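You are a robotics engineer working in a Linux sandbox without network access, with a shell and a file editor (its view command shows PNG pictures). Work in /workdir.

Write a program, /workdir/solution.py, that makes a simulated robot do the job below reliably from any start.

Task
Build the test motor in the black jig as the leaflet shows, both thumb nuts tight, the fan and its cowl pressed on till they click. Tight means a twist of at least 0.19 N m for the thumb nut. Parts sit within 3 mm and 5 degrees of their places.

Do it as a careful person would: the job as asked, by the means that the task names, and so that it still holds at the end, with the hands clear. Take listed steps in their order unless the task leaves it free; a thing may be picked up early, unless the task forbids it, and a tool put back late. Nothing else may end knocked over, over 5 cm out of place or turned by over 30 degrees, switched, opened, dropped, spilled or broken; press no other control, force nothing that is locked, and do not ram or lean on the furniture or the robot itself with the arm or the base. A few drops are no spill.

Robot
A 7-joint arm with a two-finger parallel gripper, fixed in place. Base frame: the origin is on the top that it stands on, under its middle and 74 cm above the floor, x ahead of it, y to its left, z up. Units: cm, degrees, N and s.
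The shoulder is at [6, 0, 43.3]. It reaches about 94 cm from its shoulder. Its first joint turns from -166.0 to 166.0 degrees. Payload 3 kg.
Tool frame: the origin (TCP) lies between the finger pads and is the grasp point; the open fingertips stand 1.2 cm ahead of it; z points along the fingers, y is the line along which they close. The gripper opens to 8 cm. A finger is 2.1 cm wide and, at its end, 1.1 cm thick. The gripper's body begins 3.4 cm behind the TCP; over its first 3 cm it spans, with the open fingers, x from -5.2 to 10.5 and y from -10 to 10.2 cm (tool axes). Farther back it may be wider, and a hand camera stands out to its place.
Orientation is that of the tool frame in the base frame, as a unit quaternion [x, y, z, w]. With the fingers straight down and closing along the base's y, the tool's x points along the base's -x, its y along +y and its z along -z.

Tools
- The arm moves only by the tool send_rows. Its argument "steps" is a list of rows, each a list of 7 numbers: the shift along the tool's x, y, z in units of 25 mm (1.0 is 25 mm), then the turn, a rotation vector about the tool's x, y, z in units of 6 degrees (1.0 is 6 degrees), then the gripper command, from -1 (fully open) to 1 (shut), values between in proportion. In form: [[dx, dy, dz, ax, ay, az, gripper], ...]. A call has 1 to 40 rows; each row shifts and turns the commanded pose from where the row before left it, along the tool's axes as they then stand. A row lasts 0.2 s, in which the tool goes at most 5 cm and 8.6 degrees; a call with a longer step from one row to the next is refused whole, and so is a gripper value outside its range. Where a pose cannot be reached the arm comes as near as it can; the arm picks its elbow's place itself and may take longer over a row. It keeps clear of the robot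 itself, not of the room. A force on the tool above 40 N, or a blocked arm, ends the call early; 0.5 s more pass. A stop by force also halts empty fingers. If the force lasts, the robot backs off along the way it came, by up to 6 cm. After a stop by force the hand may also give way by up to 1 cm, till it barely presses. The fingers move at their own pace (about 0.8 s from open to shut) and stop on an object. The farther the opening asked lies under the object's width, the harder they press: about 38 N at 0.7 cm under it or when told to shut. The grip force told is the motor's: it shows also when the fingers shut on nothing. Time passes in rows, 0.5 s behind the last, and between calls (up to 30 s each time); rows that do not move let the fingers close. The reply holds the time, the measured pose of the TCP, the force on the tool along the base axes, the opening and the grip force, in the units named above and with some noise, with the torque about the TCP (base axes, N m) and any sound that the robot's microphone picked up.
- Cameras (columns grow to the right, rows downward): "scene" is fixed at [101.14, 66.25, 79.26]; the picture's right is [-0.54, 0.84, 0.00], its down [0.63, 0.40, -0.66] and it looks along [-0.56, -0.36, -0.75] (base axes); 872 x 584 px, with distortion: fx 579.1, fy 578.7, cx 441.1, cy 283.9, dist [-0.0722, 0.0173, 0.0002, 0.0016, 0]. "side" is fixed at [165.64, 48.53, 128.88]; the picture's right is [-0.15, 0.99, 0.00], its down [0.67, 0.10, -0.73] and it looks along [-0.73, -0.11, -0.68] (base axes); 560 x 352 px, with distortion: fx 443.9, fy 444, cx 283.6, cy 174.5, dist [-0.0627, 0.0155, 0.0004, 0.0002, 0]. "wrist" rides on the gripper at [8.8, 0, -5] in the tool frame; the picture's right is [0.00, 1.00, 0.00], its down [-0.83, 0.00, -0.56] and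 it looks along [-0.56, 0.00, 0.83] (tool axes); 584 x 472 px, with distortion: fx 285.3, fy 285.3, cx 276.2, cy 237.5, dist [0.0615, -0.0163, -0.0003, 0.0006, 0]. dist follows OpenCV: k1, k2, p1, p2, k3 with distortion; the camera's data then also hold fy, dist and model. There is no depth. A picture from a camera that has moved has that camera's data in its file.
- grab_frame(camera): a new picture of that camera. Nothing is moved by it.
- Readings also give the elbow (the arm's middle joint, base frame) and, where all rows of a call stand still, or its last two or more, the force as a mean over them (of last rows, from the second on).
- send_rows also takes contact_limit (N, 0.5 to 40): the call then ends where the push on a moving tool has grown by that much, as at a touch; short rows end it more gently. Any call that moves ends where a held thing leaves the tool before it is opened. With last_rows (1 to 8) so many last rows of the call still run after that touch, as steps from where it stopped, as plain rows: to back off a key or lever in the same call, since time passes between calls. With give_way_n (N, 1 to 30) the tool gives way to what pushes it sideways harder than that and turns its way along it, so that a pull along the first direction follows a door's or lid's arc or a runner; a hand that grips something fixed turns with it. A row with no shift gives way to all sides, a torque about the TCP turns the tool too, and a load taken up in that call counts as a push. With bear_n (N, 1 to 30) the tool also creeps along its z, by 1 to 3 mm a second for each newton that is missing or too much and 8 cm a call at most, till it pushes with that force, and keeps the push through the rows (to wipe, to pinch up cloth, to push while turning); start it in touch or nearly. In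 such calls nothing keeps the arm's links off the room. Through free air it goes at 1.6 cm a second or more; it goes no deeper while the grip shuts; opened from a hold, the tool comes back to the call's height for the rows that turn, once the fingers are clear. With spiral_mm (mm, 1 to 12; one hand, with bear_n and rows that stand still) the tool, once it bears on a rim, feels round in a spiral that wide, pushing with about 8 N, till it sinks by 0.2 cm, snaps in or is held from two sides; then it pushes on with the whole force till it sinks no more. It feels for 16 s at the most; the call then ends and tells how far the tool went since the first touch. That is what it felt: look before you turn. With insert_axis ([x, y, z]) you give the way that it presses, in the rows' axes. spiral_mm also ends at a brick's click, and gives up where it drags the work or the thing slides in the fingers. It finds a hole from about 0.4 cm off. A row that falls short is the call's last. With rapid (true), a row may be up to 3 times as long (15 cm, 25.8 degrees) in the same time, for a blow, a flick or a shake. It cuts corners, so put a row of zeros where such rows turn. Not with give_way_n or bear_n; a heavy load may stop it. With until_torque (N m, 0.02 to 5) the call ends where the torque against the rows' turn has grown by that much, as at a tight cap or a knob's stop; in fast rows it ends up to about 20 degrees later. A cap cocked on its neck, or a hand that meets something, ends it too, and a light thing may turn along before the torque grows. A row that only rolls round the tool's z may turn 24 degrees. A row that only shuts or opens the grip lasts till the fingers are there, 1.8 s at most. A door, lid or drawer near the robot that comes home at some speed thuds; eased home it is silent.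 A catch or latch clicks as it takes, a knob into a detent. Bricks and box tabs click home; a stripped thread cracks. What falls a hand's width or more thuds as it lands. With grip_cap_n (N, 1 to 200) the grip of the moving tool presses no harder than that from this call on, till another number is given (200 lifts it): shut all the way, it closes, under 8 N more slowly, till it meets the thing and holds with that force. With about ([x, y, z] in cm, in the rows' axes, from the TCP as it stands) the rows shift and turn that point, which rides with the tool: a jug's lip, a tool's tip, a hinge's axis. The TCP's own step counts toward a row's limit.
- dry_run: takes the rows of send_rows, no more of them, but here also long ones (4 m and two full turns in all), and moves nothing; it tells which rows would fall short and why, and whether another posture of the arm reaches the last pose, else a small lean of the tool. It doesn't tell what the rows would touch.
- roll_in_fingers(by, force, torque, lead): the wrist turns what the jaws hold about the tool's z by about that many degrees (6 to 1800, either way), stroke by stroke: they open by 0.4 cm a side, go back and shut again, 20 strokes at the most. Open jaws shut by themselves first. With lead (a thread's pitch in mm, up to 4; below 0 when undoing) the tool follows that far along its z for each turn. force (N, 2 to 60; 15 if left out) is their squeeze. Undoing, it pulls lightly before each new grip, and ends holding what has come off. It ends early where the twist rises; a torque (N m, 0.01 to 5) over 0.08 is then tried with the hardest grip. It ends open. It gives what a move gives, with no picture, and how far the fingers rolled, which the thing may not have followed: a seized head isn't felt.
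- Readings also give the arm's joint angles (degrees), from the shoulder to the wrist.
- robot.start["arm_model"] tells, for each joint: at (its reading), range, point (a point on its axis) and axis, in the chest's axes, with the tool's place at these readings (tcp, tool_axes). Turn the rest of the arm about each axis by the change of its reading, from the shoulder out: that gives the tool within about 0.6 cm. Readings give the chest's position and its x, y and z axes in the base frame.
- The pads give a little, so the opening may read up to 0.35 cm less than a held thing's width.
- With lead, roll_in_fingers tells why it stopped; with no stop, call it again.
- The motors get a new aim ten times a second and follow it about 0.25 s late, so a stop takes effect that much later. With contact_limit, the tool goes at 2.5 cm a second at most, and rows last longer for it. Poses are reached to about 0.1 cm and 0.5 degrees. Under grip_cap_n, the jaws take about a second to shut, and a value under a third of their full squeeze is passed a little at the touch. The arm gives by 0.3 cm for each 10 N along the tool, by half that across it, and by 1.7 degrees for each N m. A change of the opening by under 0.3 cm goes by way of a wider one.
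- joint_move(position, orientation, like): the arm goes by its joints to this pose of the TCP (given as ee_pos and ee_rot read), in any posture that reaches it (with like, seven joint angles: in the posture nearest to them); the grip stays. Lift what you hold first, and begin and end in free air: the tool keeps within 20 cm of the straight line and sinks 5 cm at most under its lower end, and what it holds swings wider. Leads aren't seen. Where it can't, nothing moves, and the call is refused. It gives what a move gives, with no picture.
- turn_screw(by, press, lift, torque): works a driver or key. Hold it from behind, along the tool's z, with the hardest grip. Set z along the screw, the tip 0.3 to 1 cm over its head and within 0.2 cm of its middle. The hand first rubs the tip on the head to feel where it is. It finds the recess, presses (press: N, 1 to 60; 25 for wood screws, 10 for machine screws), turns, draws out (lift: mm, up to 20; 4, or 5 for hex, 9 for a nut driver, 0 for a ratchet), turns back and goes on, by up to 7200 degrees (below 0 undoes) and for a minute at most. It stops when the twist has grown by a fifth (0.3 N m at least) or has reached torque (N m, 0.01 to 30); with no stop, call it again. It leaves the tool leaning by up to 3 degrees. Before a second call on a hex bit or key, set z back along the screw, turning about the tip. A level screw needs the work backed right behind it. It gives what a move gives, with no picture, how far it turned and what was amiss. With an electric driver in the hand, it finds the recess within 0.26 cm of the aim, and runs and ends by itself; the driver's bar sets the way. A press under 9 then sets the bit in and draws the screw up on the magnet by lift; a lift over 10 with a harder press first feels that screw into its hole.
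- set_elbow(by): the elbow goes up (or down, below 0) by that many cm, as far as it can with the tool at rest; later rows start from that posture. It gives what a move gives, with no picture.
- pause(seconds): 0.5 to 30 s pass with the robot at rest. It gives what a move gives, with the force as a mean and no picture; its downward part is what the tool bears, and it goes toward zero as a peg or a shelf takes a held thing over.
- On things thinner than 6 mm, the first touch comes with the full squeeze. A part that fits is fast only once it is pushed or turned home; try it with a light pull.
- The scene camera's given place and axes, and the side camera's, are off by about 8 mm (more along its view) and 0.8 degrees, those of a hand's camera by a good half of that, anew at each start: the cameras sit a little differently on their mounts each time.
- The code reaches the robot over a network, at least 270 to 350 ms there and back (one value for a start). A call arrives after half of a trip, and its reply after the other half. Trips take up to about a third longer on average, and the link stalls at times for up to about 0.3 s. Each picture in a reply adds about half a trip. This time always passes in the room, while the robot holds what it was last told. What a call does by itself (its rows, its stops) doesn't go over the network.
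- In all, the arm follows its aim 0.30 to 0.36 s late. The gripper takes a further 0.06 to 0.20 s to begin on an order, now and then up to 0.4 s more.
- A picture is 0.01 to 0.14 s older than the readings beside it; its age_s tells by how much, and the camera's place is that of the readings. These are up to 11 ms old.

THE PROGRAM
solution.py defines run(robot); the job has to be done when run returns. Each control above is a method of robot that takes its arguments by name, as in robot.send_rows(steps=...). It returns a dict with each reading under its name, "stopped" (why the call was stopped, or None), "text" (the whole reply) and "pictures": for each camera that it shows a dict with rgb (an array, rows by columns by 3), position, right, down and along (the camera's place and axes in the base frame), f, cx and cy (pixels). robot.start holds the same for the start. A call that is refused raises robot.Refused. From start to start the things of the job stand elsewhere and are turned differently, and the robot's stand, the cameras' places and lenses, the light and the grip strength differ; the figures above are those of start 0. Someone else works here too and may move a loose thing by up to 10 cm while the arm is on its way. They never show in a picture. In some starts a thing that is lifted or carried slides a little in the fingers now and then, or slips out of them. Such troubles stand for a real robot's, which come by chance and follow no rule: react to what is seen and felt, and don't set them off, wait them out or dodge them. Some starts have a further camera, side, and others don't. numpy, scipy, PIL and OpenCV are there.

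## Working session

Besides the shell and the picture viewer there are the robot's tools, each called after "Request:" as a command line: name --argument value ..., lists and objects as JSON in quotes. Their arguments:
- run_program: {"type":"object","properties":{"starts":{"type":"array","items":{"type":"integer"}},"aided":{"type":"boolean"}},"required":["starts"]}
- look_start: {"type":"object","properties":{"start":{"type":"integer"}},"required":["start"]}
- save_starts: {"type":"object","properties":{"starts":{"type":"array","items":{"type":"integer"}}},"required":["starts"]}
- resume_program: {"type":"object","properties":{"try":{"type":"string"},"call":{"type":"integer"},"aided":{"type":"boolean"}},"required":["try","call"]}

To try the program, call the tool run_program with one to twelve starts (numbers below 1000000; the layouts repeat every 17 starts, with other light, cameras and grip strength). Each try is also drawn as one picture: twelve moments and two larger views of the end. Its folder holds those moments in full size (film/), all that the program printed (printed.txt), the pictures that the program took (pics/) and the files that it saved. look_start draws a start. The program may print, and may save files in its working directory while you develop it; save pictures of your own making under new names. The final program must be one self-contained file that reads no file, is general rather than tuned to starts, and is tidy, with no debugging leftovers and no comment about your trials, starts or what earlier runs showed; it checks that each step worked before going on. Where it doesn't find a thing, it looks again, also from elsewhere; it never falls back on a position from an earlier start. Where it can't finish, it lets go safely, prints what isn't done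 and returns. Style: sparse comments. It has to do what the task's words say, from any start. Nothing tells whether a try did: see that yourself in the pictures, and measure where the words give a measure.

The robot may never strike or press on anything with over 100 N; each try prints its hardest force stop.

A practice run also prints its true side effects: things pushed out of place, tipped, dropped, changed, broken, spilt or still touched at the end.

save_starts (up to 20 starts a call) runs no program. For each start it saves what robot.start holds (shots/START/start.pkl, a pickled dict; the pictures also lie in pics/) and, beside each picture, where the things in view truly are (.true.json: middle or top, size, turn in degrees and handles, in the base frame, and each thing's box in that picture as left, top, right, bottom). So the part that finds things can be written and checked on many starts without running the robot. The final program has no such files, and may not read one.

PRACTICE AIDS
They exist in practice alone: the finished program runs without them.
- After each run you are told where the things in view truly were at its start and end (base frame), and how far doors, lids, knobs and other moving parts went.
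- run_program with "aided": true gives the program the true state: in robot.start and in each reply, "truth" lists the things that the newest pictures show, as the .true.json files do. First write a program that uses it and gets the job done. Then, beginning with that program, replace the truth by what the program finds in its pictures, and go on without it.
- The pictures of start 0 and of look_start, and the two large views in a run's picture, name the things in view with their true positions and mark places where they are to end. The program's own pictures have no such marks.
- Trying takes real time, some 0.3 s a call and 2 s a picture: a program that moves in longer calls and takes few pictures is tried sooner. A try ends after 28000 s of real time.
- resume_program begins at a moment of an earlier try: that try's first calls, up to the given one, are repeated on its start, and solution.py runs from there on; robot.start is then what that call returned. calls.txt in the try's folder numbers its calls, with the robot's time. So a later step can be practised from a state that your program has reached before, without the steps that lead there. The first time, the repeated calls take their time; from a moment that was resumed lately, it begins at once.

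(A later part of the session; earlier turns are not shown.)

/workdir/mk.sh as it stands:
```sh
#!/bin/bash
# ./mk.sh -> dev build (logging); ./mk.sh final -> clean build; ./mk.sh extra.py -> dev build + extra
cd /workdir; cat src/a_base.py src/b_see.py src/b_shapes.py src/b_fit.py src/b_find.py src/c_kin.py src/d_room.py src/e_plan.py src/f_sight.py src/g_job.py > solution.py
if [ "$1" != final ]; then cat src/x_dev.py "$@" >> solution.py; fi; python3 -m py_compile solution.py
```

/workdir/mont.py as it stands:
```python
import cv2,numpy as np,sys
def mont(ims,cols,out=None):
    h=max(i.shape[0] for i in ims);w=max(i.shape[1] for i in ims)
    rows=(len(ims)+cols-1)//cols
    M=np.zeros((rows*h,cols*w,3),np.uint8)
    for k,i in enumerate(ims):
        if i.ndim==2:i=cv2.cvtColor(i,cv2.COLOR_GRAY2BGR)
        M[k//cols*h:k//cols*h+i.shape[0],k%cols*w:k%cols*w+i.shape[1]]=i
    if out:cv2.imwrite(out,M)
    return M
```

```bash
cd /workdir; cat src/d_room.py src/x_dev.py dev.py; for s in 1 3 6 10; do echo == $s; grep -E 'DROPPED|RESULT|PRINT' runs/025_start$s/log.txt | cut -c1-220; done
```

```text
# ---------------------------------------------------------------- moving

def gaps(things, points, far=12.0):
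    """The distance of each point from the nearest of the things, up to far."""
    gap = np.full(points.shape[:-1], far)
    for thing in things:
        near = norm(points - thing.middle) < thing.shape.reach + far
        if near.any():
            gap[near] = np.minimum(gap[near], thing.shape.gap(thing.local(points[near])))
    return gap


def inside_bench(bench, points):
    """How far points lie from the bench's front edge, or from where the mat ends."""
    along, across = np.moveaxis(carry(inverse(bench), points)[..., :2], -1, 0)
    return np.minimum(across + 17.5, 60 - abs(along))


NO_LOAD = np.zeros((0, 3))
MOST_FOLDED = 167


class Slipped(Failed):
    """The part has left the fingers."""


class Refused(Failed):
    """The arm would not make a move."""


class Arm:
    def __init__(self, robot, things):
        self.robot, self.things = robot, things
        self.kinematics = Kinematics(robot.start)
        self.opening = 8.0
        self.load = NO_LOAD
        self.bench = None
        self.trail, self.mishaps = [], []
        self.clicked = False
        self.note(robot.start)
        self.pose = self.measured

    def note(self, reply):
        self.reply = reply
        self.stopped = reply.get("stopped") or "out of reach" * ("out of reach" in reply.get("text", ""))
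        self.clicked |= any(sound in str(reply.get("heard")) for sound in ("snap", "click"))
        self.measured = frame(reply["ee_pos"], Rotation.from_quat(reply["ee_rot"]).as_matrix())
        self.joints = vec(*reply["joint angles"])
        self.width = reply["grip_width"]

    def obstacles(self, skip=()):
        return [thing for thing in self.things if thing.pose is not None and thing not in skip]

    def clearance(self, joints, opening=None, skip=(), load=None):
        """For rows of joint angles, the least gap to the room; the bench counts 2 cm lower."""
        tool, points, axes = self.kinematics.forward(np.atleast_2d(joints))
        fingers = finger_points(self.width if opening is None else opening)
        hand = np.vstack([HAND, balls(fingers), balls(self.load if load is None else load)])
        centres, radii = link_balls(points, axes)
        centres = np.concatenate([carry(tool, hand[:, :3]), centres], 1)
        radii = np.r_[hand[:, 3], radii]
        floor = (centres[..., 2] - radii).min(1)
        room = (gaps(self.obstacles(skip), centres, 14.0) - radii).min(1)
        return np.minimum(room, np.where(floor > 0.08, floor + 2, floor - 0.1))

    def posture(self, pose, near=None):
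        return self.kinematics.solve(pose, near)

    def postures(self, poses):
        """Joint angles that follow a list of poses without a change of posture, or None."""
        path = []
        for pose in poses:
            joints = self.posture(pose, path[-1] if path else None)
            if joints is None or path and abs(joints - path[-1]).max() > 40:
                return None
            path.append(joints)

    def waypoints(self, pose, joints):
        """A pose, and others above it, leaning or farther from the arm's column, and over the jig, with their postures."""
        outwards = level(heading(pose[:3, 3] - self.kinematics.shoulder))
        vias = [shifted(pose, UP * up + outwards * out) for up in (0.5, 3, 6, 10, 15, 22, 30) for out in (0, 7, 15)]
        vias += [frame(pose[:3, 3] + UP * up, turn(np.cross(UP, outwards) * 25) @ pose[:3, :3]) for up in (6, 12, 18)]
        vias += [hand_at(self.bench[:3, 3] + UP * height, heading(self.bench[:3, 3])) for height in (28, 40)]
        stops = [(via, self.posture(via, joints)) for via in vias[1:]]
        return [(pose, joints)] + [(via, q) for via, q in stops if q is not None and q[3] < MOST_FOLDED + 5]

    def route(self, goal, joints, barred):
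        """The shortest and lowest way to a pose that keeps clear of the room, and a load over the bench."""
        inside = min(5, *inside_bench(self.bench, vec(self.pose[:3, 3], goal[:3, 3]))) - 1 if len(self.load) else -np.inf
        enough = min(2.0, self.clearance([self.joints, joints]).min() - 0.15)

        @lru_cache(None)
        def leg(first, second):
            if second in barred and first == tuple(self.joints):
                return -np.inf
            sweep = np.linspace(first, second, int(abs(vec(*second) - first).max() / 2) + 2)
            strays = inside_bench(self.bench, self.kinematics.forward(sweep)[0][:, :3, 3]).min() < inside
            return min(self.clearance(sweep).min(), 0.5 if strays else np.inf)

        def cost(route):
            postures = np.array([self.joints] + [q for _, q in route])
            folded = (postures[1:-1, 3] > MOST_FOLDED).sum()
            return norm(np.diff(postures, axis=0)).sum() / 10 + len(route) + max(pose[2, 3] for pose, _ in route) / 3 + 30 * folded

        def routes():
            yield [(goal, joints)]
            firsts, lasts = self.waypoints(self.pose, self.joints), self.waypoints(goal, joints)
            yield from sorted(([first] * (first is not firsts[0]) + [last] * (last is not lasts[0]) + [lasts[0]]
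                               for first, last in product(firsts, lasts)), key=cost)

        best, best_gap = None, min(enough, 0.3)
        for route in routes():
            stops = [tuple(self.joints)] + [tuple(q) for _, q in route]
            legs = list(zip(stops, stops[1:]))
            if all(leg(*ends) >= best_gap for ends in legs[::2] + legs[1::2]):
                best, best_gap = route, min(leg(*ends) for ends in legs) + 0.1
                if best_gap > enough:
                    break
        if best is None:
            raise Failed("there is no clear way for the arm")
        return best

    def stages(self, pose, joints):
        """Splits a move so that no piece of it swings a load far."""
        sweep, up = np.linspace(self.joints, joints, 40)[:-2], self.pose[2, :3]
        for tool, q in zip(self.kinematics.forward(sweep)[0], sweep):
            if len(self.load) and tool[2, :3] @ up < np.cos(np.radians(13)):
                up = tool[2, :3]
                yield tool, q
        yield pose, joints

    def travel(self, goal, joints=None):
        """Goes through free air to a pose."""
        joints = self.posture(goal) if joints is None else joints
        if joints is None:
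            raise Failed("a pose is out of reach")
        barred = []
        while True:
            try:
                for pose, q in self.route(goal, joints, barred):
                    for stage in self.stages(pose, q):
                        self.jump(*stage)
                return
            except Refused:
                barred.append(tuple(q))
                if len(barred) > 5:
                    raise

    def rise(self):
        """Lifts the hand over all parts."""
        lowest = carry(self.pose, np.vstack([HAND[:, :3], finger_points(8), self.load]))[:, 2].min()
        if lowest < 13:
            stops = self.waypoints(raised(self.pose, 13 - lowest), self.joints)[1:]
            self.travel(*min(stops, key=lambda stop: norm(stop[1] - self.joints)
                             + 99 * (self.clearance(stop[1])[0] < 2 or stop[1][3] > MOST_FOLDED)))

    def jump(self, pose, joints=None):
        """One move by the joints, which ends more exactly than rows do; a short one may go by rows instead."""
        joints = self.joints if joints is None else joints
        try:
            self.note(self.robot.joint_move(position=pose[:3, 3].tolist(), like=joints.tolist(),
                                            orientation=Rotation.from_matrix(pose[:3, :3]).as_quat().tolist()))
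            self.pose = self.measured if self.stopped else pose
            self.check_load()
        except self.robot.Refused as refusal:
            if abs(joints - self.joints).max() > 25 or norm(pose[:3, 3] - self.pose[:3, 3]) > 9:
                raise Refused(f"a move was refused: {refusal}")
            self.slide(pose, 1.0, contact_limit=8)
        if self.stopped:
            raise Failed(f"a move was stopped: {self.stopped}")

    def check_load(self):
        self.trail = self.trail[-1:] + [self.measured[:3, 3]]
        if len(self.load) and self.width < 0.3:
            self.pose = self.measured
            raise Slipped("the part slipped out of the fingers")

    def rows(self, rows, **options):
        grip = float(np.clip(1 - self.opening / 4, -1, 1))
        self.note(self.robot.send_rows(steps=[[*map(float, row), grip] for row in rows], **options))
        self.check_load()

    def slide(self, goal, pace=2.0, **options):
        """Goes straight to a pose, pace cm a row; tells whether it got there without a stop."""
        start = self.pose
        shift, spin = goal[:3, 3] - start[:3, 3], rotvec(start[:3, :3].T @ goal[:3, :3])
        count = int(np.clip(np.ceil(max(norm(shift) / pace, norm(spin) / 6)), 1, 40))
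        self.rows([[*(shift @ start[:3, :3] @ turn(spin * i / count) / count / 2.5), *(spin / count / 6)]
                   for i in range(count)], **options)
        if "out of reach" in self.stopped:
            goal = self.measured
        elif self.stopped:
            done = (self.measured[:3, 3] - start[:3, 3]) @ shift / max(shift @ shift, 1e-6)
            goal = frame(start[:3, 3] + shift * done, start[:3, :3] @ turn(spin * np.clip(done, 0, 1)))
        self.pose = goal
        return not self.stopped

    def lower(self, height, pace, limit):
        """Goes straight down to a height, or till it pushes with the limit; gives how far above that it ended."""
        self.slide(raised(self.pose, height - self.pose[2, 3]), pace, contact_limit=limit)
        return self.measured[2, 3] - height

    def grip(self, opening):
        self.opening = opening
        self.rows([[0] * 6])

    def roll(self, **options):
        self.note(self.robot.roll_in_fingers(**options))
        self.pose, self.opening = self.measured, self.width
        self.check_load()


import pickle,builtins,os,re,time,traceback,functools
np.set_printoptions(precision=2,suppress=True,linewidth=200)
_log=open('log.txt','w') if os.path.basename(os.getcwd())!='workdir' else None
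_D=dict(n=0,truth=[],job=None,depth=0,t=time.time())
def log(*a):builtins.print(' '*_D['depth']+' '.join(str(x) for x in a),file=_log,flush=True)
_NAME={'front shield':'front end shield','bearing':'ball bearing','stator':'wound stator','rotor':'motor rotor','housing':'housing ring','rear shield':'rear end shield','nut':'thumb nut','fan':'cooling fan','cowl':'fan cowl'}
def _true(kind,c):
    T=[t for t in _D['truth'] if t['name']==_NAME.get(kind)]
    if not T:return '-'
    t=min(T,key=lambda t:norm(vec(*t['centre'])-c));return f"true-est {vec(*t['centre'])-c} foot {t.get('foot_top_z')} tilt {t.get('tilt')} yaw {t['yaw']}"
def _p(P):return 'None' if P is None else f'{P[:3,3]} yaw {heading(P[:3,0]):.1f} tilt {tilt_of(P):.1f}'
def _d(A,B):
    D=inverse(A)@B;return f'{D[:3,3]} {rotvec(D[:3,:3]).round(1)}'
class _Robot:
    def __init__(self,r):self.r=r;self.start=r.start;self.Refused=r.Refused;self.calls=0
    def __getattr__(self,name):
        def call(**k):
            try:d=getattr(self.r,name)(**k)
            except self.Refused as e:log('!! refused',name,e,_D['job'].arm.joints.round(),vec(*k.get('like',[])).round(),k.get('position'));raise
            self.calls+=1
            if name=='grab_frame':_D['truth']=d.get('truth') or [];_D['pic']=d['pictures'][k['camera']];return d
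            extra=[l[:260] for l in d['text'].split('\n') if not re.match('clock|ee_|contact_f|mean f|torque|grip|joint|elbow|chest|stopped|pict|$',l)]
            pass
            opts={a:b for a,b in k.items() if a not in('steps','position','orientation','like','insert_axis')}
            if extra or d['stopped'] or name=='roll_in_fingers' or 'bear_n' in k or 'until_torque' in k:log(f"#{self.calls} {d['clock']:.0f}s",name,*opts.values(),vec(*d['ee_pos']),'F',vec(*d['contact_force']),*(['T',d['torque'][2],'J',vec(*d['joint angles'])[[2,4,5,6]].round()] if 'torque' in str(k) else []),'w',d['grip_width'],re.sub('the force on the tool changed by.*|; the commanded.*','',d['stopped'] or '')[:110],*extra)
            return d
        return call
def _wrap(cls,name,before=None,after=None):
    f=getattr(cls,name)
    @functools.wraps(f)
    def g(self,*a,**k):
        if before:log(f"[{name}] #{_D['robot'].calls}",before(self,*a,**k));_D['depth']+=1
        try:r=f(self,*a,**k)
        except Failed as e:
            if before:log('!!',name,type(e).__name__,e)
            raise
        finally:_D['depth']-=bool(before)
        if after:
            m=after(self,r,*a,**k)
            if m:log(name,m)
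        return r
    setattr(cls,name,g)
def _snapped(self,v,camera='wrist'):
    _D['n']+=1;v.n=_D['n'];job=_D['job']
    pickle.dump(dict(pic=_D['pic'],pose=self.arm.pose,joints=self.arm.joints,mount=self.mount,w=self.arm.width,truth=_D['truth'],camera=camera,held=job.part and (job.part.kind,job.held),things=[(t.kind,t.pose,t.loose) for t in self.things]),open(f'v{v.n:03d}.pkl','wb'))
_wrap(Sight,'snap',after=_snapped)
_wrap(Sight,'calibrate',after=lambda s,r,v:f'{_p(s.bench)} mount {s.mount[:3,3]} views {len(v)}')
_wrap(Sight,'explore',lambda s:'',lambda s,r:f'leaflet {_p(inverse(s.bench)@s.leaflet.pose)} '+' '.join(f'{t.kind}{t.pose[:2,3].round(1)}' for t in s.things if t.loose and t.pose is not None))
def _rec(s,r,p,v):
    if r[0]<.15 or norm(r[1][:3,3]-p.pose[:3,3])>.25 or p is _D.get('target'):return f'v{v.n} {p.kind} merit {r[0]:.2f} moved {r[1][:2,3]-p.pose[:2,3]} '+_true(p.kind,carry(r[1],UP[None]*p.shape.height/2)[0])
_wrap(Sight,'recognise',after=_rec)
_wrap(Sight,'find_again',lambda s,p,*a,**k:p.kind,lambda s,r,p,*a,**k:_p(p.pose)+' '+_true(p.kind,p.middle))
_wrap(Sight,'in_hand',after=lambda s,r,p,h,*a:f"v{_D['n']} sup {r[1]:.2f} change(tool) {(r[0]-h)[:3,3]} {rotvec(r[0][:3,:3]@h[:3,:3].T).round(1)} w {s.arm.width} est yaw {heading((s.arm.pose@r[0])[:3,0]):.0f} tilt {tilt_of(s.arm.pose@r[0]):.0f} "+_true(p.kind,carry(s.arm.pose@r[0],UP[None]*p.shape.height/2)[0]))
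def _pick(s,p,g,l):_D['target']=p;return f'{p.kind} {_p(p.pose)} leans {len(l)}'
_wrap(Job,'pick',_pick,lambda s,r,*a:f'{r} w {s.arm.width} lean {180-tilt_of(s.arm.pose):.0f}')
for _n in('set_down','mount','fetch','tighten','unscrew','rake','bring_out','prepare','inspect'):
    if hasattr(Job,_n):_wrap(Job,_n,lambda s,*a,**k:' '.join(str(getattr(x,'kind',x if type(x) in(str,int) else ''))for x in a)+f" {time.time()-_D['t']:.0f}s real")
_fit=fit
def fit(shape,pose,views,slack,*a,**k):
    r=_fit(shape,pose,views,slack,*a,**k)
    if traceback.extract_stack(limit=2)[0].name in('inspect','in_seat'):
        kind=[n for n in SHAPES if SHAPES[n] is shape][0];log(f'v{views[0].n} fit sup {r[1]:.2f}',(r[0]-pose)[:3,3],f'tilt {tilt_of(r[0]):.1f}',_true(kind,carry(r[0],UP[None]*shape.height/2)[0]))
    return r
_wrap(Job,'insert',after=lambda s,r,st,g,*a:f'{r} height {s.arm.measured[2,3]-g[2,3]:.2f} off {s.arm.measured[:2,3]-g[:2,3]}')
def print(*a):log('PRINT',*a)
_search=search
def search(shape,*a,**k):
    r=_search(shape,*a,**k)
    if 'find_again' in[f.name for f in traceback.extract_stack(limit=6)]:log(f'search v{_D["n"]} merit {r[0]:.2f}',_p(r[1]))
    return r
_add=Job.persist
def _persist(self,action,*a):
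    pickle.dump(dict(things=[(t.kind,t.pose,t.loose,t.shape.rest) for t in self.arm.things],motor=[self.parts.index(p) for p in self.motor],mount=self.sight.mount,bench=self.sight.bench,base=self.base,pose=self.arm.pose,opening=self.arm.opening,model={k:v for k,v in self.arm.robot.start.items() if k in('arm_model','chest position')}),open(f'state{_D["robot"].calls}.pkl','wb'))
    if a and a[0].kind==_D.get('stop'):raise Failed('stopped for development')
    return _add(self,action,*a)
Job.persist=_persist
_init=Job.__init__
def _new(self,robot):_D['job']=self;_init(self,robot)
Job.__init__=_new
_run=run
def run(robot):
    _D['robot']=_Robot(robot)
    try:_run(_D['robot'])
    except Exception:log(traceback.format_exc());raise
    log('END',_D['robot'].calls,'calls',f"{time.time()-_D['t']:.0f}s real")
import pickle,glob,json,time,os
for _f in ('a_base','b_see','b_shapes','b_fit','b_find','c_kin','d_room','e_plan','f_sight','g_job'):exec(open(f'/workdir/src/{_f}.py').read())
from mont import mont
np.set_printoptions(precision=3,suppress=True,linewidth=170)
NOM=frame((8.6,0,-5.07),np.array([[0,1,0],[-.8266,0,-.5628],[-.5628,0,.8266]]).T)
def nudge(T,x):return T@frame(x[:3],turn(x[3:6]))
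def loadv(f,mount=NOM):
    d=pickle.load(open(f,'rb'));v=View(d['pic']);v.hand=d['pose'];v.given=v.pose;v.pose=v.hand@mount;v.truth=d.get('truth');v.name=os.path.basename(f)[:-4]
    for s in(1,-1):
        F=finger_points(d['w']);F=F[F[:,1]*s>0];F=np.vstack([F,F-(0,0,2)])
        cv2.fillConvexPoly(v.free,cv2.convexHull(v.project(carry(v.hand,F)).astype(np.int32)),0)
    v.free=cv2.erode(v.free,np.ones((13,13)))
    return v
def over(v,P,size=420,c=None,r=None):
    u=v.project(P)
    if c is None: c=(u.max(0)+u.min(0))/2;r=(u.max(0)-u.min(0)).max()/2*1.15
    s=size/2/r
    im=cv2.warpAffine(np.ascontiguousarray(v.rgb[...,::-1]),np.array([[-s,0,size/2+s*c[0]],[0,-s,size/2+s*c[1]]]),(size,size),flags=cv2.INTER_CUBIC)
    im=(255*(im/255)**.7).astype(np.uint8)
    for w in (c-u)*s+size/2: cv2.circle(im,(int(w[0]*16),int(w[1]*16)),14,(255,0,255),-1,cv2.LINE_AA,4)
    return im

def rundir(s):return glob.glob(f'/workdir/runs/01[67]_start{s}')[0]
def truth(s):return json.load(open(f'/workdir/shots/{s}/pics/000_scene.true.json'))['things']
NAMES=['front shield','bearing','stator','rotor','bearing','housing','rear shield','nut','nut','fan','cowl']
LAY=[s for s in range(17) if s!=15]
def bench(s,J):
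    c=np.array([t['centre'] for t in truth(s)[:11]]);return J@upright(0,0,0,180*(carry(inverse(J),c)[:,1].mean()<0))

LONG={'front shield':'front end shield','bearing':'ball bearing','stator':'wound stator','rotor':'motor rotor','housing':'housing ring','rear shield':'rear end shield','nut':'thumb nut','fan':'cooling fan','cowl':'fan cowl'}
def loadr(run,n):
    f=f'/workdir/runs/{run}/v{n:03d}.pkl';d=pickle.load(open(f,'rb'))
    v=loadv(f,d['mount']) if d['camera']=='wrist' else View(d['pic']);v.d=d;v.truth=d['truth'];v.things=[Thing(*t) for t in d['things']];v.name=f'{run}/{n}'
    return v
def truepose(v,kind,near):
    t=min([t for t in v.truth if t['name']==LONG[kind]],key=lambda t:norm(vec(*t['centre'])-near))
    return upright(*t['centre'][:2],(t['foot_top_z'][0]+t['centre'][2]-SHAPES[kind].height/2)/2,t['yaw'])
def outl(v,kind,P,size=420,**k):
    S=SHAPES[kind];return over(v,carry(P,S.outline(carry(inverse(P),v.eye[None])[0])[:,:3]),size,**k)
def jobfrom(run,n):
    import geo
    v=loadr(run,n)
    class R:pass
    r=R();r.start={**geo.start(0),**pickle.load(open('/workdir/armstart.pkl','rb'))}
    j=Job(r);a=j.arm;a.things[:]=v.things;j.parts=v.things[:11];B=[t for t in v.things if t.kind=='jig'][0].pose
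    j.sight.jig=[t for t in v.things if t.kind.startswith('jig')];j.sight.unseen=[t for t in v.things if t.kind=='unseen'][0];j.sight.leaflet=[t for t in v.things if t.kind=='leaflet room'][0]
    j.base=j.sight.bench=a.bench=B;j.sight.mount=v.d['mount'];a.pose=a.measured=v.d['pose'];a.joints=v.d.get('joints',a.posture(a.pose));a.width=v.d['w']
    j.motor=sorted([p for p in j.parts if not p.loose],key=lambda p:p.kind!='front shield')
    if v.d['held']:j.part=[p for p in j.parts if p.pose is None][0];j.taken=v.d['held'][1];j.hold(j.taken);j.width=a.width
    return j,v
== 1
DROPPED rotor (0, 55, 0) 5 at [48.98  4.99  0.  ]
RESULT rotor [70.16 20.14  1.54] yaw 90.2 tilt 90.0 true-est [0.06 0.05 0.06] foot [-0.3, 3.4] tilt 90 yaw -1.0
DROPPED front shield (0, 55, 0) 5 at [48.98  4.99  0.  ]
RESULT front shield [43.36  0.08  0.  ] yaw 114.9 tilt 0.0 true-est [0.34 0.12 0.4 ] foot [-0.2, 10.3] tilt 8 yaw -65.0
DROPPED stator (0, 55, 0) 5 at [50.98  4.99  0.  ]
PRINT again there is no clear place for the stator
PRINT again there is no clear place for the stator
RESULT stator FAILED there is no clear place for the stator
DROPPED housing (0, 55, 0) 5 at [50.98  4.99  0.  ]
PRINT again the hand cannot get at the housing
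PRINT again the hand cannot get at the housing
RESULT housing FAILED the hand cannot get at the housing
DROPPED bearing (0, 55, 0) 5 at [66.99 14.98  0.  ]
RESULT bearing [67.07 22.7   0.  ] yaw 0.0 tilt 0.0 true-est [-0.07 -0.1  -0.02] foot [0.0, 1.2] tilt 180 yaw 32.0
DROPPED rear shield (0, 55, 0) 5 at [68.98  6.98  0.  ]
RESULT rear shield [69.    4.66  0.  ] yaw 87.6 tilt 0.0 true-est [ 0.   -0.06 -0.15] foot [0.0, 1.6] tilt 0 yaw 88.0
DROPPED fan (0, 55, 0) 5 at [52.98  6.99  0.  ]
RESULT fan [52.69  6.07  0.  ] yaw 0.0 tilt 0.0 true-est [ 0.01 -0.07  0.  ] foot [0.0, 2.0] tilt 0 yaw -142.0
DROPPED cowl (0, 55, 0) 5 at [64.99 14.98  0.  ]
RESULT cowl [65.23 18.    0.  ] yaw 0.0 tilt 0.0 true-est [0.07 0.1  0.  ] foot [0.0, 3.0] tilt 0 yaw 83.0
DROPPED nut (0, 55, 0) 5 at [62.99 10.98  0.  ]
RESULT nut FAILED the housing did not stay where it was seen
== 3
PRINT again the rotor was not found
PRINT again the rotor was not found
RESULT ('rotor', (50, 0, 0), 6) SETUP FAILED the rotor was not found
PRINT again the rotor was not found
PRINT again the rotor was not found
RESULT ('front shield', (50, 0, 0), 6) SETUP FAILED the rotor was not found
PRINT again the rotor was not found
DROPPED stator (50, 0, 0) 6 at [55.   14.99  0.  ]
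RESULT stator FAILED the stator was not found
DROPPED housing (50, 0, 0) 6 at [43.   14.98  0.  ]
PRINT again the hand cannot get at the housing
PRINT again the hand cannot get at the housing
RESULT housing FAILED the hand cannot get at the housing
RESULT ('bearing', (50, 0, 0), 6) SETUP FAILED a move was stopped: the force on the tool passed its limit at 40 N (the readings are from after the stop); the commanded pose is now the measured one
DROPPED rear shield (50, 0, 0) 6 at [45.   14.98  0.  ]
RESULT rear shield FAILED the housing did not stay where it was seen
DROPPED fan (50, 0, 0) 6 at [63. 11.  0.]
RESULT fan [62.47 11.5   0.  ] yaw 0.0 tilt 0.0 true-est [-0.07 -0.    0.  ] foot [0.0, 2.0] tilt 0 yaw -55.0
DROPPED cowl (50, 0, 0) 6 at [75.01  5.01  0.  ]
RESULT cowl [75.59  4.76  0.  ] yaw 0.0 tilt 0.0 true-est [0.01 0.04 0.  ] foot [0.0, 3.0] tilt 0 yaw -28.0
DROPPED nut (50, 0, 0) 6 at [67.01  5.    0.  ]
RESULT nut [68.5  -2.27  0.78] yaw -167.5 tilt 78.0 true-est [-0.08 -0.01  0.01] foot [-0.9, 3.1] tilt 78 yaw 114.0
== 6
DROPPED rotor (0, -30, 0) 12 at [67.98  7.97  0.  ]
RESULT rotor [76.74 -5.06  0.  ] yaw -0.0 tilt 0.0 true-est [ 0.05 -0.04  0.09] foot [0.0, 11.3] tilt 0 yaw 124.0
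DROPPED front shield (0, -30, 0) 12 at [43.99 11.99  0.  ]
RESULT front shield FAILED the front shield was not found
DROPPED stator (0, -30, 0) 12 at [43.99 11.99  0.  ]
RESULT stator [28.46 11.54  0.  ] yaw 0.0 tilt 0.0 true-est [ 0.14 -0.04  0.  ] foot [0.0, 5.0] tilt 180 yaw 81.0
DROPPED housing (0, -30, 0) 12 at [43.99 11.99  0.  ]
PRINT again the hand cannot get at the housing
PRINT again the hand cannot get at the housing
RESULT housing FAILED the hand cannot get at the housing
DROPPED bearing (0, -30, 0) 12 at [43.99 11.99  0.  ]
RESULT bearing [36.89 11.97  0.  ] yaw 0.0 tilt 0.0 true-est [ 0.11  0.03 -0.02] foot [0.0, 1.2] tilt 0 yaw 95.0
DROPPED rear shield (0, -30, 0) 12 at [45.99 13.99  0.  ]
RESULT rear shield FAILED the rear shield was not found
DROPPED fan (0, -30, 0) 12 at [69.98  7.97  0.  ]
RESULT fan [71.87  8.22  0.  ] yaw 0.0 tilt 0.0 true-est [ 0.02 -0.02  0.  ] foot [0.0, 2.0] tilt 0 yaw -85.0
PRINT again the cowl could not be taken
PRINT again there is no clear place for the cowl
RESULT ('cowl', (0, -30, 0), 12) SETUP FAILED there is no clear place for the cowl
PRINT again there is no clear place for the cowl
PRINT again there is no clear place for the cowl
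RESULT ('nut', (0, -30, 0), 12) SETUP FAILED there is no clear place for the cowl
== 10
DROPPED rotor (0, 0, 0) 12 at [ 48.08 -38.21   0.  ]
PRINT again the rotor cannot be pushed out
PRINT again there is no clear place for the rear shield
RESULT rotor FAILED there is no clear place for the rear shield
DROPPED front shield (0, 0, 0) 12 at [ 42.43 -32.55   0.  ]
RESULT front shield [ 45.82 -29.26   0.  ] yaw 45.6 tilt 0.0 true-est [-0.02  0.06  0.  ] foot [0.0, 9.4] tilt 0 yaw 45.0
DROPPED stator (0, 0, 0) 12 at [ 35.37 -25.46   0.  ]
RESULT stator [ 35.43 -25.47   0.  ] yaw 0.0 tilt 0.0 true-est [-0.03 -0.03  0.  ] foot [0.0, 5.0] tilt 0 yaw 20.0
DROPPED housing (0, 0, 0) 12 at [ 52.32 -39.63   0.  ]
RESULT housing [ 56.49 -50.82   0.  ] yaw 0.0 tilt 0.0 true-est [0.01 0.02 0.  ] foot [0.0, 6.2] tilt 180 yaw 125.0
DROPPED bearing (0, 0, 0) 12 at [ 52.32 -39.63   0.  ]
RESULT bearing [ 53.51 -39.23   0.  ] yaw 0.0 tilt 0.0 true-est [-1.22 -0.47  3.58] foot [3.6, 4.8] tilt 0 yaw 168.0
PRINT again the bearing did not stay where it was seen
PRINT again the bearing did not stay where it was seen
RESULT ('rear shield', (0, 0, 0), 12) SETUP FAILED the bearing did not stay where it was seen
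DROPPED fan (0, 0, 0) 12 at [ 53.73 -41.05   0.  ]
RESULT fan FAILED the fan did not stay where it was seen
DROPPED cowl (0, 0, 0) 12 at [ 53.73 -41.05   0.  ]
RESULT cowl [ 61.84 -50.92   0.  ] yaw 0.0 tilt 0.0 true-est [0.06 0.02 0.  ] foot [0.0, 3.0] tilt 180 yaw -60.0
DROPPED nut (0, 0, 0) 12 at [ 53.73 -41.05   0.  ]
RESULT nut [ 61.32 -45.13   0.78] yaw -178.7 tilt 78.0 true-est [ 0.03 -0.03  0.01] foot [-0.9, 3.1] tilt 78 yaw -99.0
```

```bash
cd /workdir; ./mk.sh; cat summ.sh; cat src/b_see.py src/c_kin.py
```

```text
#!/bin/bash
# one line per start: inserts, troubles
for d in runs/$1_start*; do echo -n "${d#runs/}: "; grep -h "insert\|PRINT\|\[find_again\|\[unscrew\|\[rake\|thud\|crack\|refused j\|END\|Traceback" $d/log.txt | sed 's/ off .*//; s/ *insert True height / /; s/ *insert False height / F/; s/.*refused j.*/R/; s/.*\(thud\|crack\).*/\1/; s/\[find_again\] #/?/; s/PRINT Trying again://; s/ *[0-9]*s real//; s/  */ /g' | tr '\n' ';' | cut -c1-${2:-600}; echo; done


# ---------------------------------------------------------------- pictures

# Lowest and highest warmth, greenness and lightness, as logarithms against the mat's.
COLOURS = {
    "mat": ((-0.15, -0.08, -9), (0.15, 0.2, 0.7)),
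    "pale": ((0.0, -0.3, -0.6), (0.3, -0.115, 9)),
    "grey": ((-0.15, -0.3, -9), (0.2, -0.1, 9)),
    "dark": ((-0.2, -0.3, -9), (1.5, 0.1, -0.7)),
    "white": ((-0.05, -0.3, 0.25), (0.35, -0.13, 9)),
    "blue": ((-9, -0.1, -9), (-0.55, 0.4, 9)),
    "yellow": ((0.3, -0.1, -9), (9, 0.6, 9)),
    "copper": ((0.4, -0.3, -9), (9, -0.08, 9)),
    "orange": ((0.3, -9, -9), (9, -0.22, 9)),
}
COLOUR_BLUR = 0.12, 0.045, 0.35


def strength(change, brightness):
    return np.clip(change / brightness / 0.12 - 0.3, 0, 1)


class View:
    """A picture with the pose of its camera (x right, y down, z ahead)."""

    def __init__(self, picture):
        self.rgb = np.ascontiguousarray(picture["rgb"])
        self.smooth = cv2.GaussianBlur(self.rgb.astype(np.float32), (0, 0), 0.6)
        axes = np.array([picture["right"], picture["down"], picture["along"]], float).T
        self.pose = frame(picture["position"], turn(rotvec(axes)))
        self.focal = vec(picture["f"], picture.get("fy", picture["f"]))
        self.centre = vec(picture["cx"], picture["cy"])
        self.dist = vec(*picture.get("dist", [0] * 5))
        self.size = vec(*self.rgb.shape[1::-1])
        self.free = np.full(self.rgb.shape[:2], 255, np.uint8)
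        self.hand = None
        self.maps = {}

    @property
    def eye(self):
        return self.pose[:3, 3]

    def project(self, points, pose=None):
        pose = self.pose if pose is None else pose
        local = (points - pose[:3, 3]) @ pose[:3, :3]
        x, y = np.moveaxis(np.clip(local[..., :2] / np.maximum(local[..., 2:], 1e-3), -1.7, 1.7), -1, 0)
        k1, k2, p1, p2, k3 = self.dist
        r = x * x + y * y
        bend = 1 + r * (k1 + r * (k2 + r * k3))
        return np.stack([x * bend + 2 * p1 * x * y + p2 * (r + 2 * x * x),
                         y * bend + 2 * p2 * x * y + p1 * (r + 2 * y * y)], -1) * self.focal + self.centre

    def rays(self, pixels):
        lens = vec((self.focal[0], 0, self.centre[0]), (0, self.focal[1], self.centre[1]), (0, 0, 1))
        flat = cv2.undistortPoints(np.array(pixels, float).reshape(-1, 1, 2), lens, self.dist)[:, 0]
        return np.c_[flat, np.ones(len(flat))] @ self.pose[:3, :3].T

    def on_level(self, pixels, height):
        rays = self.rays(pixels)
        return self.eye + rays * (height - self.eye[2]) / rays[:, 2:]

    def shows(self, pixels):
        column, row = np.moveaxis(np.clip(pixels, 0, self.size - 1).astype(int), -1, 0)
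        return ((pixels > 3) & (pixels < self.size - 4)).all(-1) & (self.free[row, column] > 0)

    def sample(self, pixels, image=None):
        image = self.smooth if image is None else image
        count = pixels.size // 2
        grid = np.resize(pixels.astype(np.float32), (count // 256 + 1, 256, 2))
        values = cv2.remap(image, grid, None, cv2.INTER_LINEAR, borderMode=cv2.BORDER_REPLICATE)
        return values.reshape(-1, *image.shape[2:])[:count].reshape(pixels.shape[:-1] + image.shape[2:])

    def colour(self, name):
        """How well each pixel fits a colour, from 0 to 1."""
        if not self.maps:
            red, green, blue = np.moveaxis(np.log(self.smooth + 6), -1, 0)
            tones = np.array([red - blue, green - (red + blue) / 2, (red + green + blue) / 3])
            plain = np.vstack([tones[:, (abs(tones[0]) < 0.3) & (green > 4)].T[::7], (0, 0.2, 4.7)])
            mat = plain[plain[:, 1] >= 0.72 * np.percentile(plain[:, 1], 95)]
            self.maps["tones"] = tones - np.median(mat, 0).astype(np.float32)[:, None, None]
            change = np.hypot(*(norm(np.gradient(self.smooth, axis=axis)) for axis in (0, 1)))
            self.maps["edge"] = cv2.dilate(strength(change, norm(self.smooth) + 25), np.ones((3, 3)))
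        if name not in self.maps:
            beyond = [np.maximum(low - tone, tone - high) / blur
                      for tone, low, high, blur in zip(self.maps["tones"], *COLOURS[name], COLOUR_BLUR)]
            self.maps[name] = np.clip(1 - np.max(beyond, 0), 0, 1)
        return self.maps[name]

    def crossings(self, points, tangents, reach):
        """Scans across an edge at each point: its pixel, its normal, and the change and level of colour on the way."""
        pixels = self.project(points)
        along = self.project(points + 0.01 * tangents) - pixels
        along /= norm(along)[:, None] + 1e-9
        across = along[:, ::-1] * (-1, 1)
        line = pixels[:, None] + np.arange(-reach - 0.5, reach + 0.6, 0.25)[:, None] * across[:, None]
        colours = sum(self.sample(line + k * along[:, None]) for k in (-1, 0, 1)) / 3
        return pixels, across, norm(colours[:, 4:] - colours[:, :-4]), norm(colours[:, 2:-2]) + 25


# ---------------------------------------------------------------- shapes

def box_gap(points, low, high):
    out = np.maximum(low - points, points - high)
    return norm(np.maximum(out, 0)) + np.minimum(out.max(-1), 0)


class Shape:
    """Tubes (inner and outer radius, foot, top, x), boxes (two corners) and drawn circles (radius, z, x).

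    Spots are pairs of a colour and the points where it shows."""

    def __init__(self, tubes=(), boxes=(), circles=(), spots=(), period=0, rest=np.eye(4)):
        self.spots = [(colour, np.vstack(points)) for colour, *points in spots]
        self.period, self.rest = period, rest
        self.tubes = np.array([(*tube, 0)[:5] for tube in tubes], float).reshape(-1, 5)
        self.boxes = np.array(boxes, float).reshape(-1, 2, 3)
        circles = [(*circle, 0)[:3] for circle in circles]
        for inner, outer, foot, top, x in self.tubes:
            circles += [(r, z, x) for r in (inner, outer) for z in (foot, top) if r > 0]
        lines = []
        for radius, z, x in circles:
            angle = np.linspace(0, 2 * np.pi, int(14 + 14 * radius), endpoint=False)
            cos, sin = np.cos(angle), np.sin(angle)
            lines.append(np.c_[x + radius * cos, radius * sin, 0 * cos + z, -sin, cos, 0 * cos])
        for corners in self.boxes:
            for axis in range(3):
                for side in range(4):
                    start = corners[np.insert([side % 2, side // 2], axis, 0), range(3)]
                    lines.append(self.line(start, np.eye(3)[axis], corners[1, axis] - corners[0, axis]))
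        self.lines = np.vstack(lines)
        self.radius = norm(self.lines[:, :2]).max()
        self.height = self.lines[:, 2].max()
        self.middle = (self.lines[:, :3].min(0) + self.lines[:, :3].max(0)) / 2
        self.reach = norm(self.lines[:, :3] - self.middle).max()

    @staticmethod
    def line(start, direction, length):
        count = int(length / 0.3)
        steps = (np.arange(count) + 0.5) * length / max(count, 1)
        return np.c_[start + steps[:, None] * direction, np.tile(direction, (count, 1))]

    def blocks(self, eye, points, skin=0.03):
        """Which points it hides from the eye, both in its own frame."""
        ray = points - eye
        ray[abs(ray) < 1e-9] = 1e-9
        hidden = np.zeros(len(points), bool)
        for inner, outer, foot, top, x in self.tubes:
            ends = (vec(foot - skin / 3, top - skin)[:, None] - eye[2]) / ray[:, 2]
            first, last = np.clip(ends.min(0), 0, 1), np.clip(ends.max(0), 0, 1)
            start, flat = eye[:2] - (x, 0), ray[:, :2]
            nearest = np.clip(-flat @ start / (flat ** 2).sum(1), first, last)
            radii = norm(start + np.array([nearest, first, last])[..., None] * flat)
            hidden |= (last > first) & (radii[0] < outer - skin) & (radii[1:].max(0) > inner + skin * (inner > 0))
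        for low, high in self.boxes:
            ends = (np.array([low + skin, high - skin])[:, None] - eye) / ray
            hidden |= np.maximum(ends.min(0).max(1), 0) < np.minimum(ends.max(0).min(1), 1)
        return hidden

    def gap(self, points):
        """The distance of points in its own frame from it, with the tubes taken as solid."""
        gaps = [box_gap(points, low, high) for low, high in self.boxes]
        for _, outer, foot, top, x in self.tubes:
            flat = np.stack([np.hypot(points[..., 0] - x, points[..., 1]), points[..., 2]], -1)
            gaps.append(box_gap(flat, (-outer, foot), (outer, top)))
        return np.min(gaps, 0)

    def outline(self, eye):
        """Points and tangents of the edges that the eye sees, in its own frame."""
        lines = [self.lines]
        for _, outer, foot, top, x in self.tubes:
            towards = eye - (x, 0, 0)
            if norm(towards[:2]) > outer + 0.5:
                spread = np.degrees(np.arccos(outer / norm(towards[:2])))
                lines += [self.line(level(heading(towards) + side * spread) * outer + (x, 0, foot), UP, top - foot)
                          for side in (-1, 1)]
        lines = np.vstack(lines)
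        return lines[~self.blocks(eye, lines[:, :3])]


# ---------------------------------------------------------------- arm geometry

def dot(a, b):
    return (a * b).sum(-1)


def swing(axis, angle, v):
    """Turns vectors about an axis by angles in radians."""
    cos, sin = np.cos(angle)[..., None], np.sin(angle)[..., None]
    return v * cos + np.cross(axis, v) * sin + axis * dot(axis, v)[..., None] * (1 - cos)


def angle_about(axis, v, goal):
    return np.arctan2(dot(axis, np.cross(v, goal)), dot(v, goal) - dot(axis, v) * dot(axis, goal))


def two_turns(first, second, v, goal, branch):
    """Angles about two square axes, the second applied first, that bring v to goal; nan where none do."""
    a, b = dot(first, goal), dot(second, v)
    rest = dot(v, v) - a * a - b * b
    side = branch * np.sqrt(np.where(rest > 0, rest, np.nan))
    middle = a[..., None] * first + b[..., None] * second + side[..., None] * np.cross(first, second)
    return angle_about(first, middle, goal), angle_about(second, v, middle)


class Kinematics:
    def __init__(self, start):
        model, chest = start["arm_model"], vec(*start["chest position"])
        self.at = vec(*model["at"])
        self.low, self.high = np.array(model["range"], float).T
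        self.points = np.array(model["point"]) + chest
        self.axes = np.array(model["axis"]) / norm(model["axis"])[:, None]
        self.tool = frame(model["tcp"] + chest, turn(rotvec(np.array(model["tool_axes"]).T)))
        self.shoulder = self.points[0]

    def forward(self, joints):
        """Tool poses, joint points and joint axes for rows of joint angles."""
        pose = np.tile(np.eye(4), (len(joints), 1, 1))
        points, axes = [], []
        for point, axis, angle in zip(self.points, self.axes, (joints - self.at).T):
            points.append(pose[:, :3, :3] @ point + pose[:, :3, 3])
            axes.append(pose[:, :3, :3] @ axis)
            step = np.tile(np.eye(4), (len(joints), 1, 1))
            step[:, :3, :3] = turn(angle[:, None] * axis)
            step[:, :3, 3] = point - step[:, :3, :3] @ point
            pose = pose @ step
        return pose @ self.tool, np.stack(points, 1), np.stack(axes, 1)

    def postures(self, pose):
        """Rows of all joint angles that reach a pose, in steps of the last joint."""
        axes, points = self.axes, self.points
        shoulder, elbow, wrist = points[0], points[3], points[4]
        move = pose @ inverse(self.tool)
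        last = np.radians(np.arange(self.low[6] + 4, self.high[6] - 4, 1.5) - self.at[6])
        seen = points[6] + swing(axes[6], last, carry(inverse(move), shoulder[None]) - points[6]) - wrist
        upper, fore = (v - axes[3] * dot(axes[3], v) for v in (shoulder - elbow, wrist - elbow))
        cos = (dot(upper, upper) + dot(fore, fore) - dot(seen, seen)) / (2 * norm(upper) * norm(fore))
        inner = angle_about(axes[3], fore, upper)
        bend = inner - np.sign(inner) * np.arccos(np.where(abs(cos) < 0.999, cos, np.nan))
        branches = vec((1, 1), (1, -1), (-1, 1), (-1, -1)).T[..., None]
        roll, pitch = two_turns(axes[4], axes[5], seen,
                                elbow + swing(axes[3], -bend, shoulder - elbow) - wrist, branches[0])

        def by_shoulder(v):
            for axis, angle in zip(axes[3:], (bend, roll, pitch, last)):
                v = swing(axis, -angle, v)
            return v @ move[:3, :3].T

        base, lift = two_turns(axes[0], axes[1], axes[2] + 0 * seen, by_shoulder(axes[2]), branches[1])
        swivel = angle_about(axes[2], axes[1], swing(axes[1], -lift, swing(axes[0], -base, by_shoulder(axes[1]))))
        joints = np.stack(np.broadcast_arrays(base, lift, swivel, bend, roll, pitch, last), -1).reshape(-1, 7)
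        middle = (self.low + self.high) / 2
        joints = middle + wrap(np.degrees(joints[np.isfinite(joints).all(1)]) + self.at - middle)
        return joints[((joints > self.low + 3) & (joints < self.high - 3)).all(1) & (abs(joints[:, [2, 4]]) < 110).all(1)]

    def solve(self, pose, near=None):
        """The easiest posture for a pose, or the one nearest to given angles; None if there is none."""
        joints = self.postures(pose)
        if not len(joints):
            return None
        room = np.minimum(joints - self.low, self.high - joints)
        cost = (np.maximum(15 - room, 0) ** 2).sum(1) * 10
        if near is None:
            cost += joints[:, 2] ** 2 + 0.15 * joints[:, 4] ** 2
        else:
            cost += ((joints - near) ** 2).sum(1)
        return joints[cost.argmin()]


def shell(low, high, step=1.0):
    """Points on the faces of a box."""
    ticks = [np.linspace(a, b, int(np.ceil(abs(b - a) / step)) + 1) for a, b in zip(low, high)]
    grid = np.stack(np.meshgrid(*ticks), -1).reshape(-1, 3)
    return grid[(np.isclose(grid, low) | np.isclose(grid, high)).any(1)]


def balls(points, radius=0.0):
    return np.c_[points, np.full(len(points), radius)]


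def hand_balls():
    """The gripper's body with its camera and flange, as centres and radii in the tool frame."""
    round_part = np.linspace((0, -5.8, -7.7), (0, 6.2, -7.0), 9)
    box = shell((-3.15, -10.1, -10), (3.15, 10.25, -3.4), 1.3)
    box = box[norm(box[:, None] - round_part).min(1) > 4.6]
    fittings = [shell((-5.25, -1.7, -8), (-3.5, 1.7, -4.45), 1.8), shell((7.5, -1.4, -8.5), (10.6, 1.4, -5.1), 1.7)]
    return np.vstack([balls(round_part, 4.75), balls(np.vstack([box, *fittings])),
                      vec((5.8, 0, -8.2, 0.7), (0, 0, -13, 5), (0, 0, -18, 5.5), (0, 0, -24, 6), (-4.2, -4.2, -12.7, 3.8))])


HAND = hand_balls()


def finger_points(opening):
    finger = np.vstack([shell((-1.05, 0, -0.4), (1.05, 1.1, 1.2), 1.1), shell((-1.05, 0, -3.4), (1.05, 2.3, -0.4), 1.2)])
    finger[:, 1] += opening / 2
    return np.vstack([finger, finger * (1, -1, 1)])


def link_balls(points, axes):
    """Centres and radii of balls that cover the wrist, the forearm and the elbow."""
    elbow, wrist, knuckle = points[:, 3], points[:, 4], points[:, 6] - 10.7 * axes[:, 6]
    centres = [wrist, wrist + 7 * axes[:, 5], (wrist + knuckle) / 2, wrist - 10 * axes[:, 4] + 6 * axes[:, 5],
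               wrist - 19 * axes[:, 4], wrist - 28 * axes[:, 4], elbow]
    return np.stack(centres, 1), vec(6.5, 6.5, 6.5, 6, 7, 7.5, 10)
```

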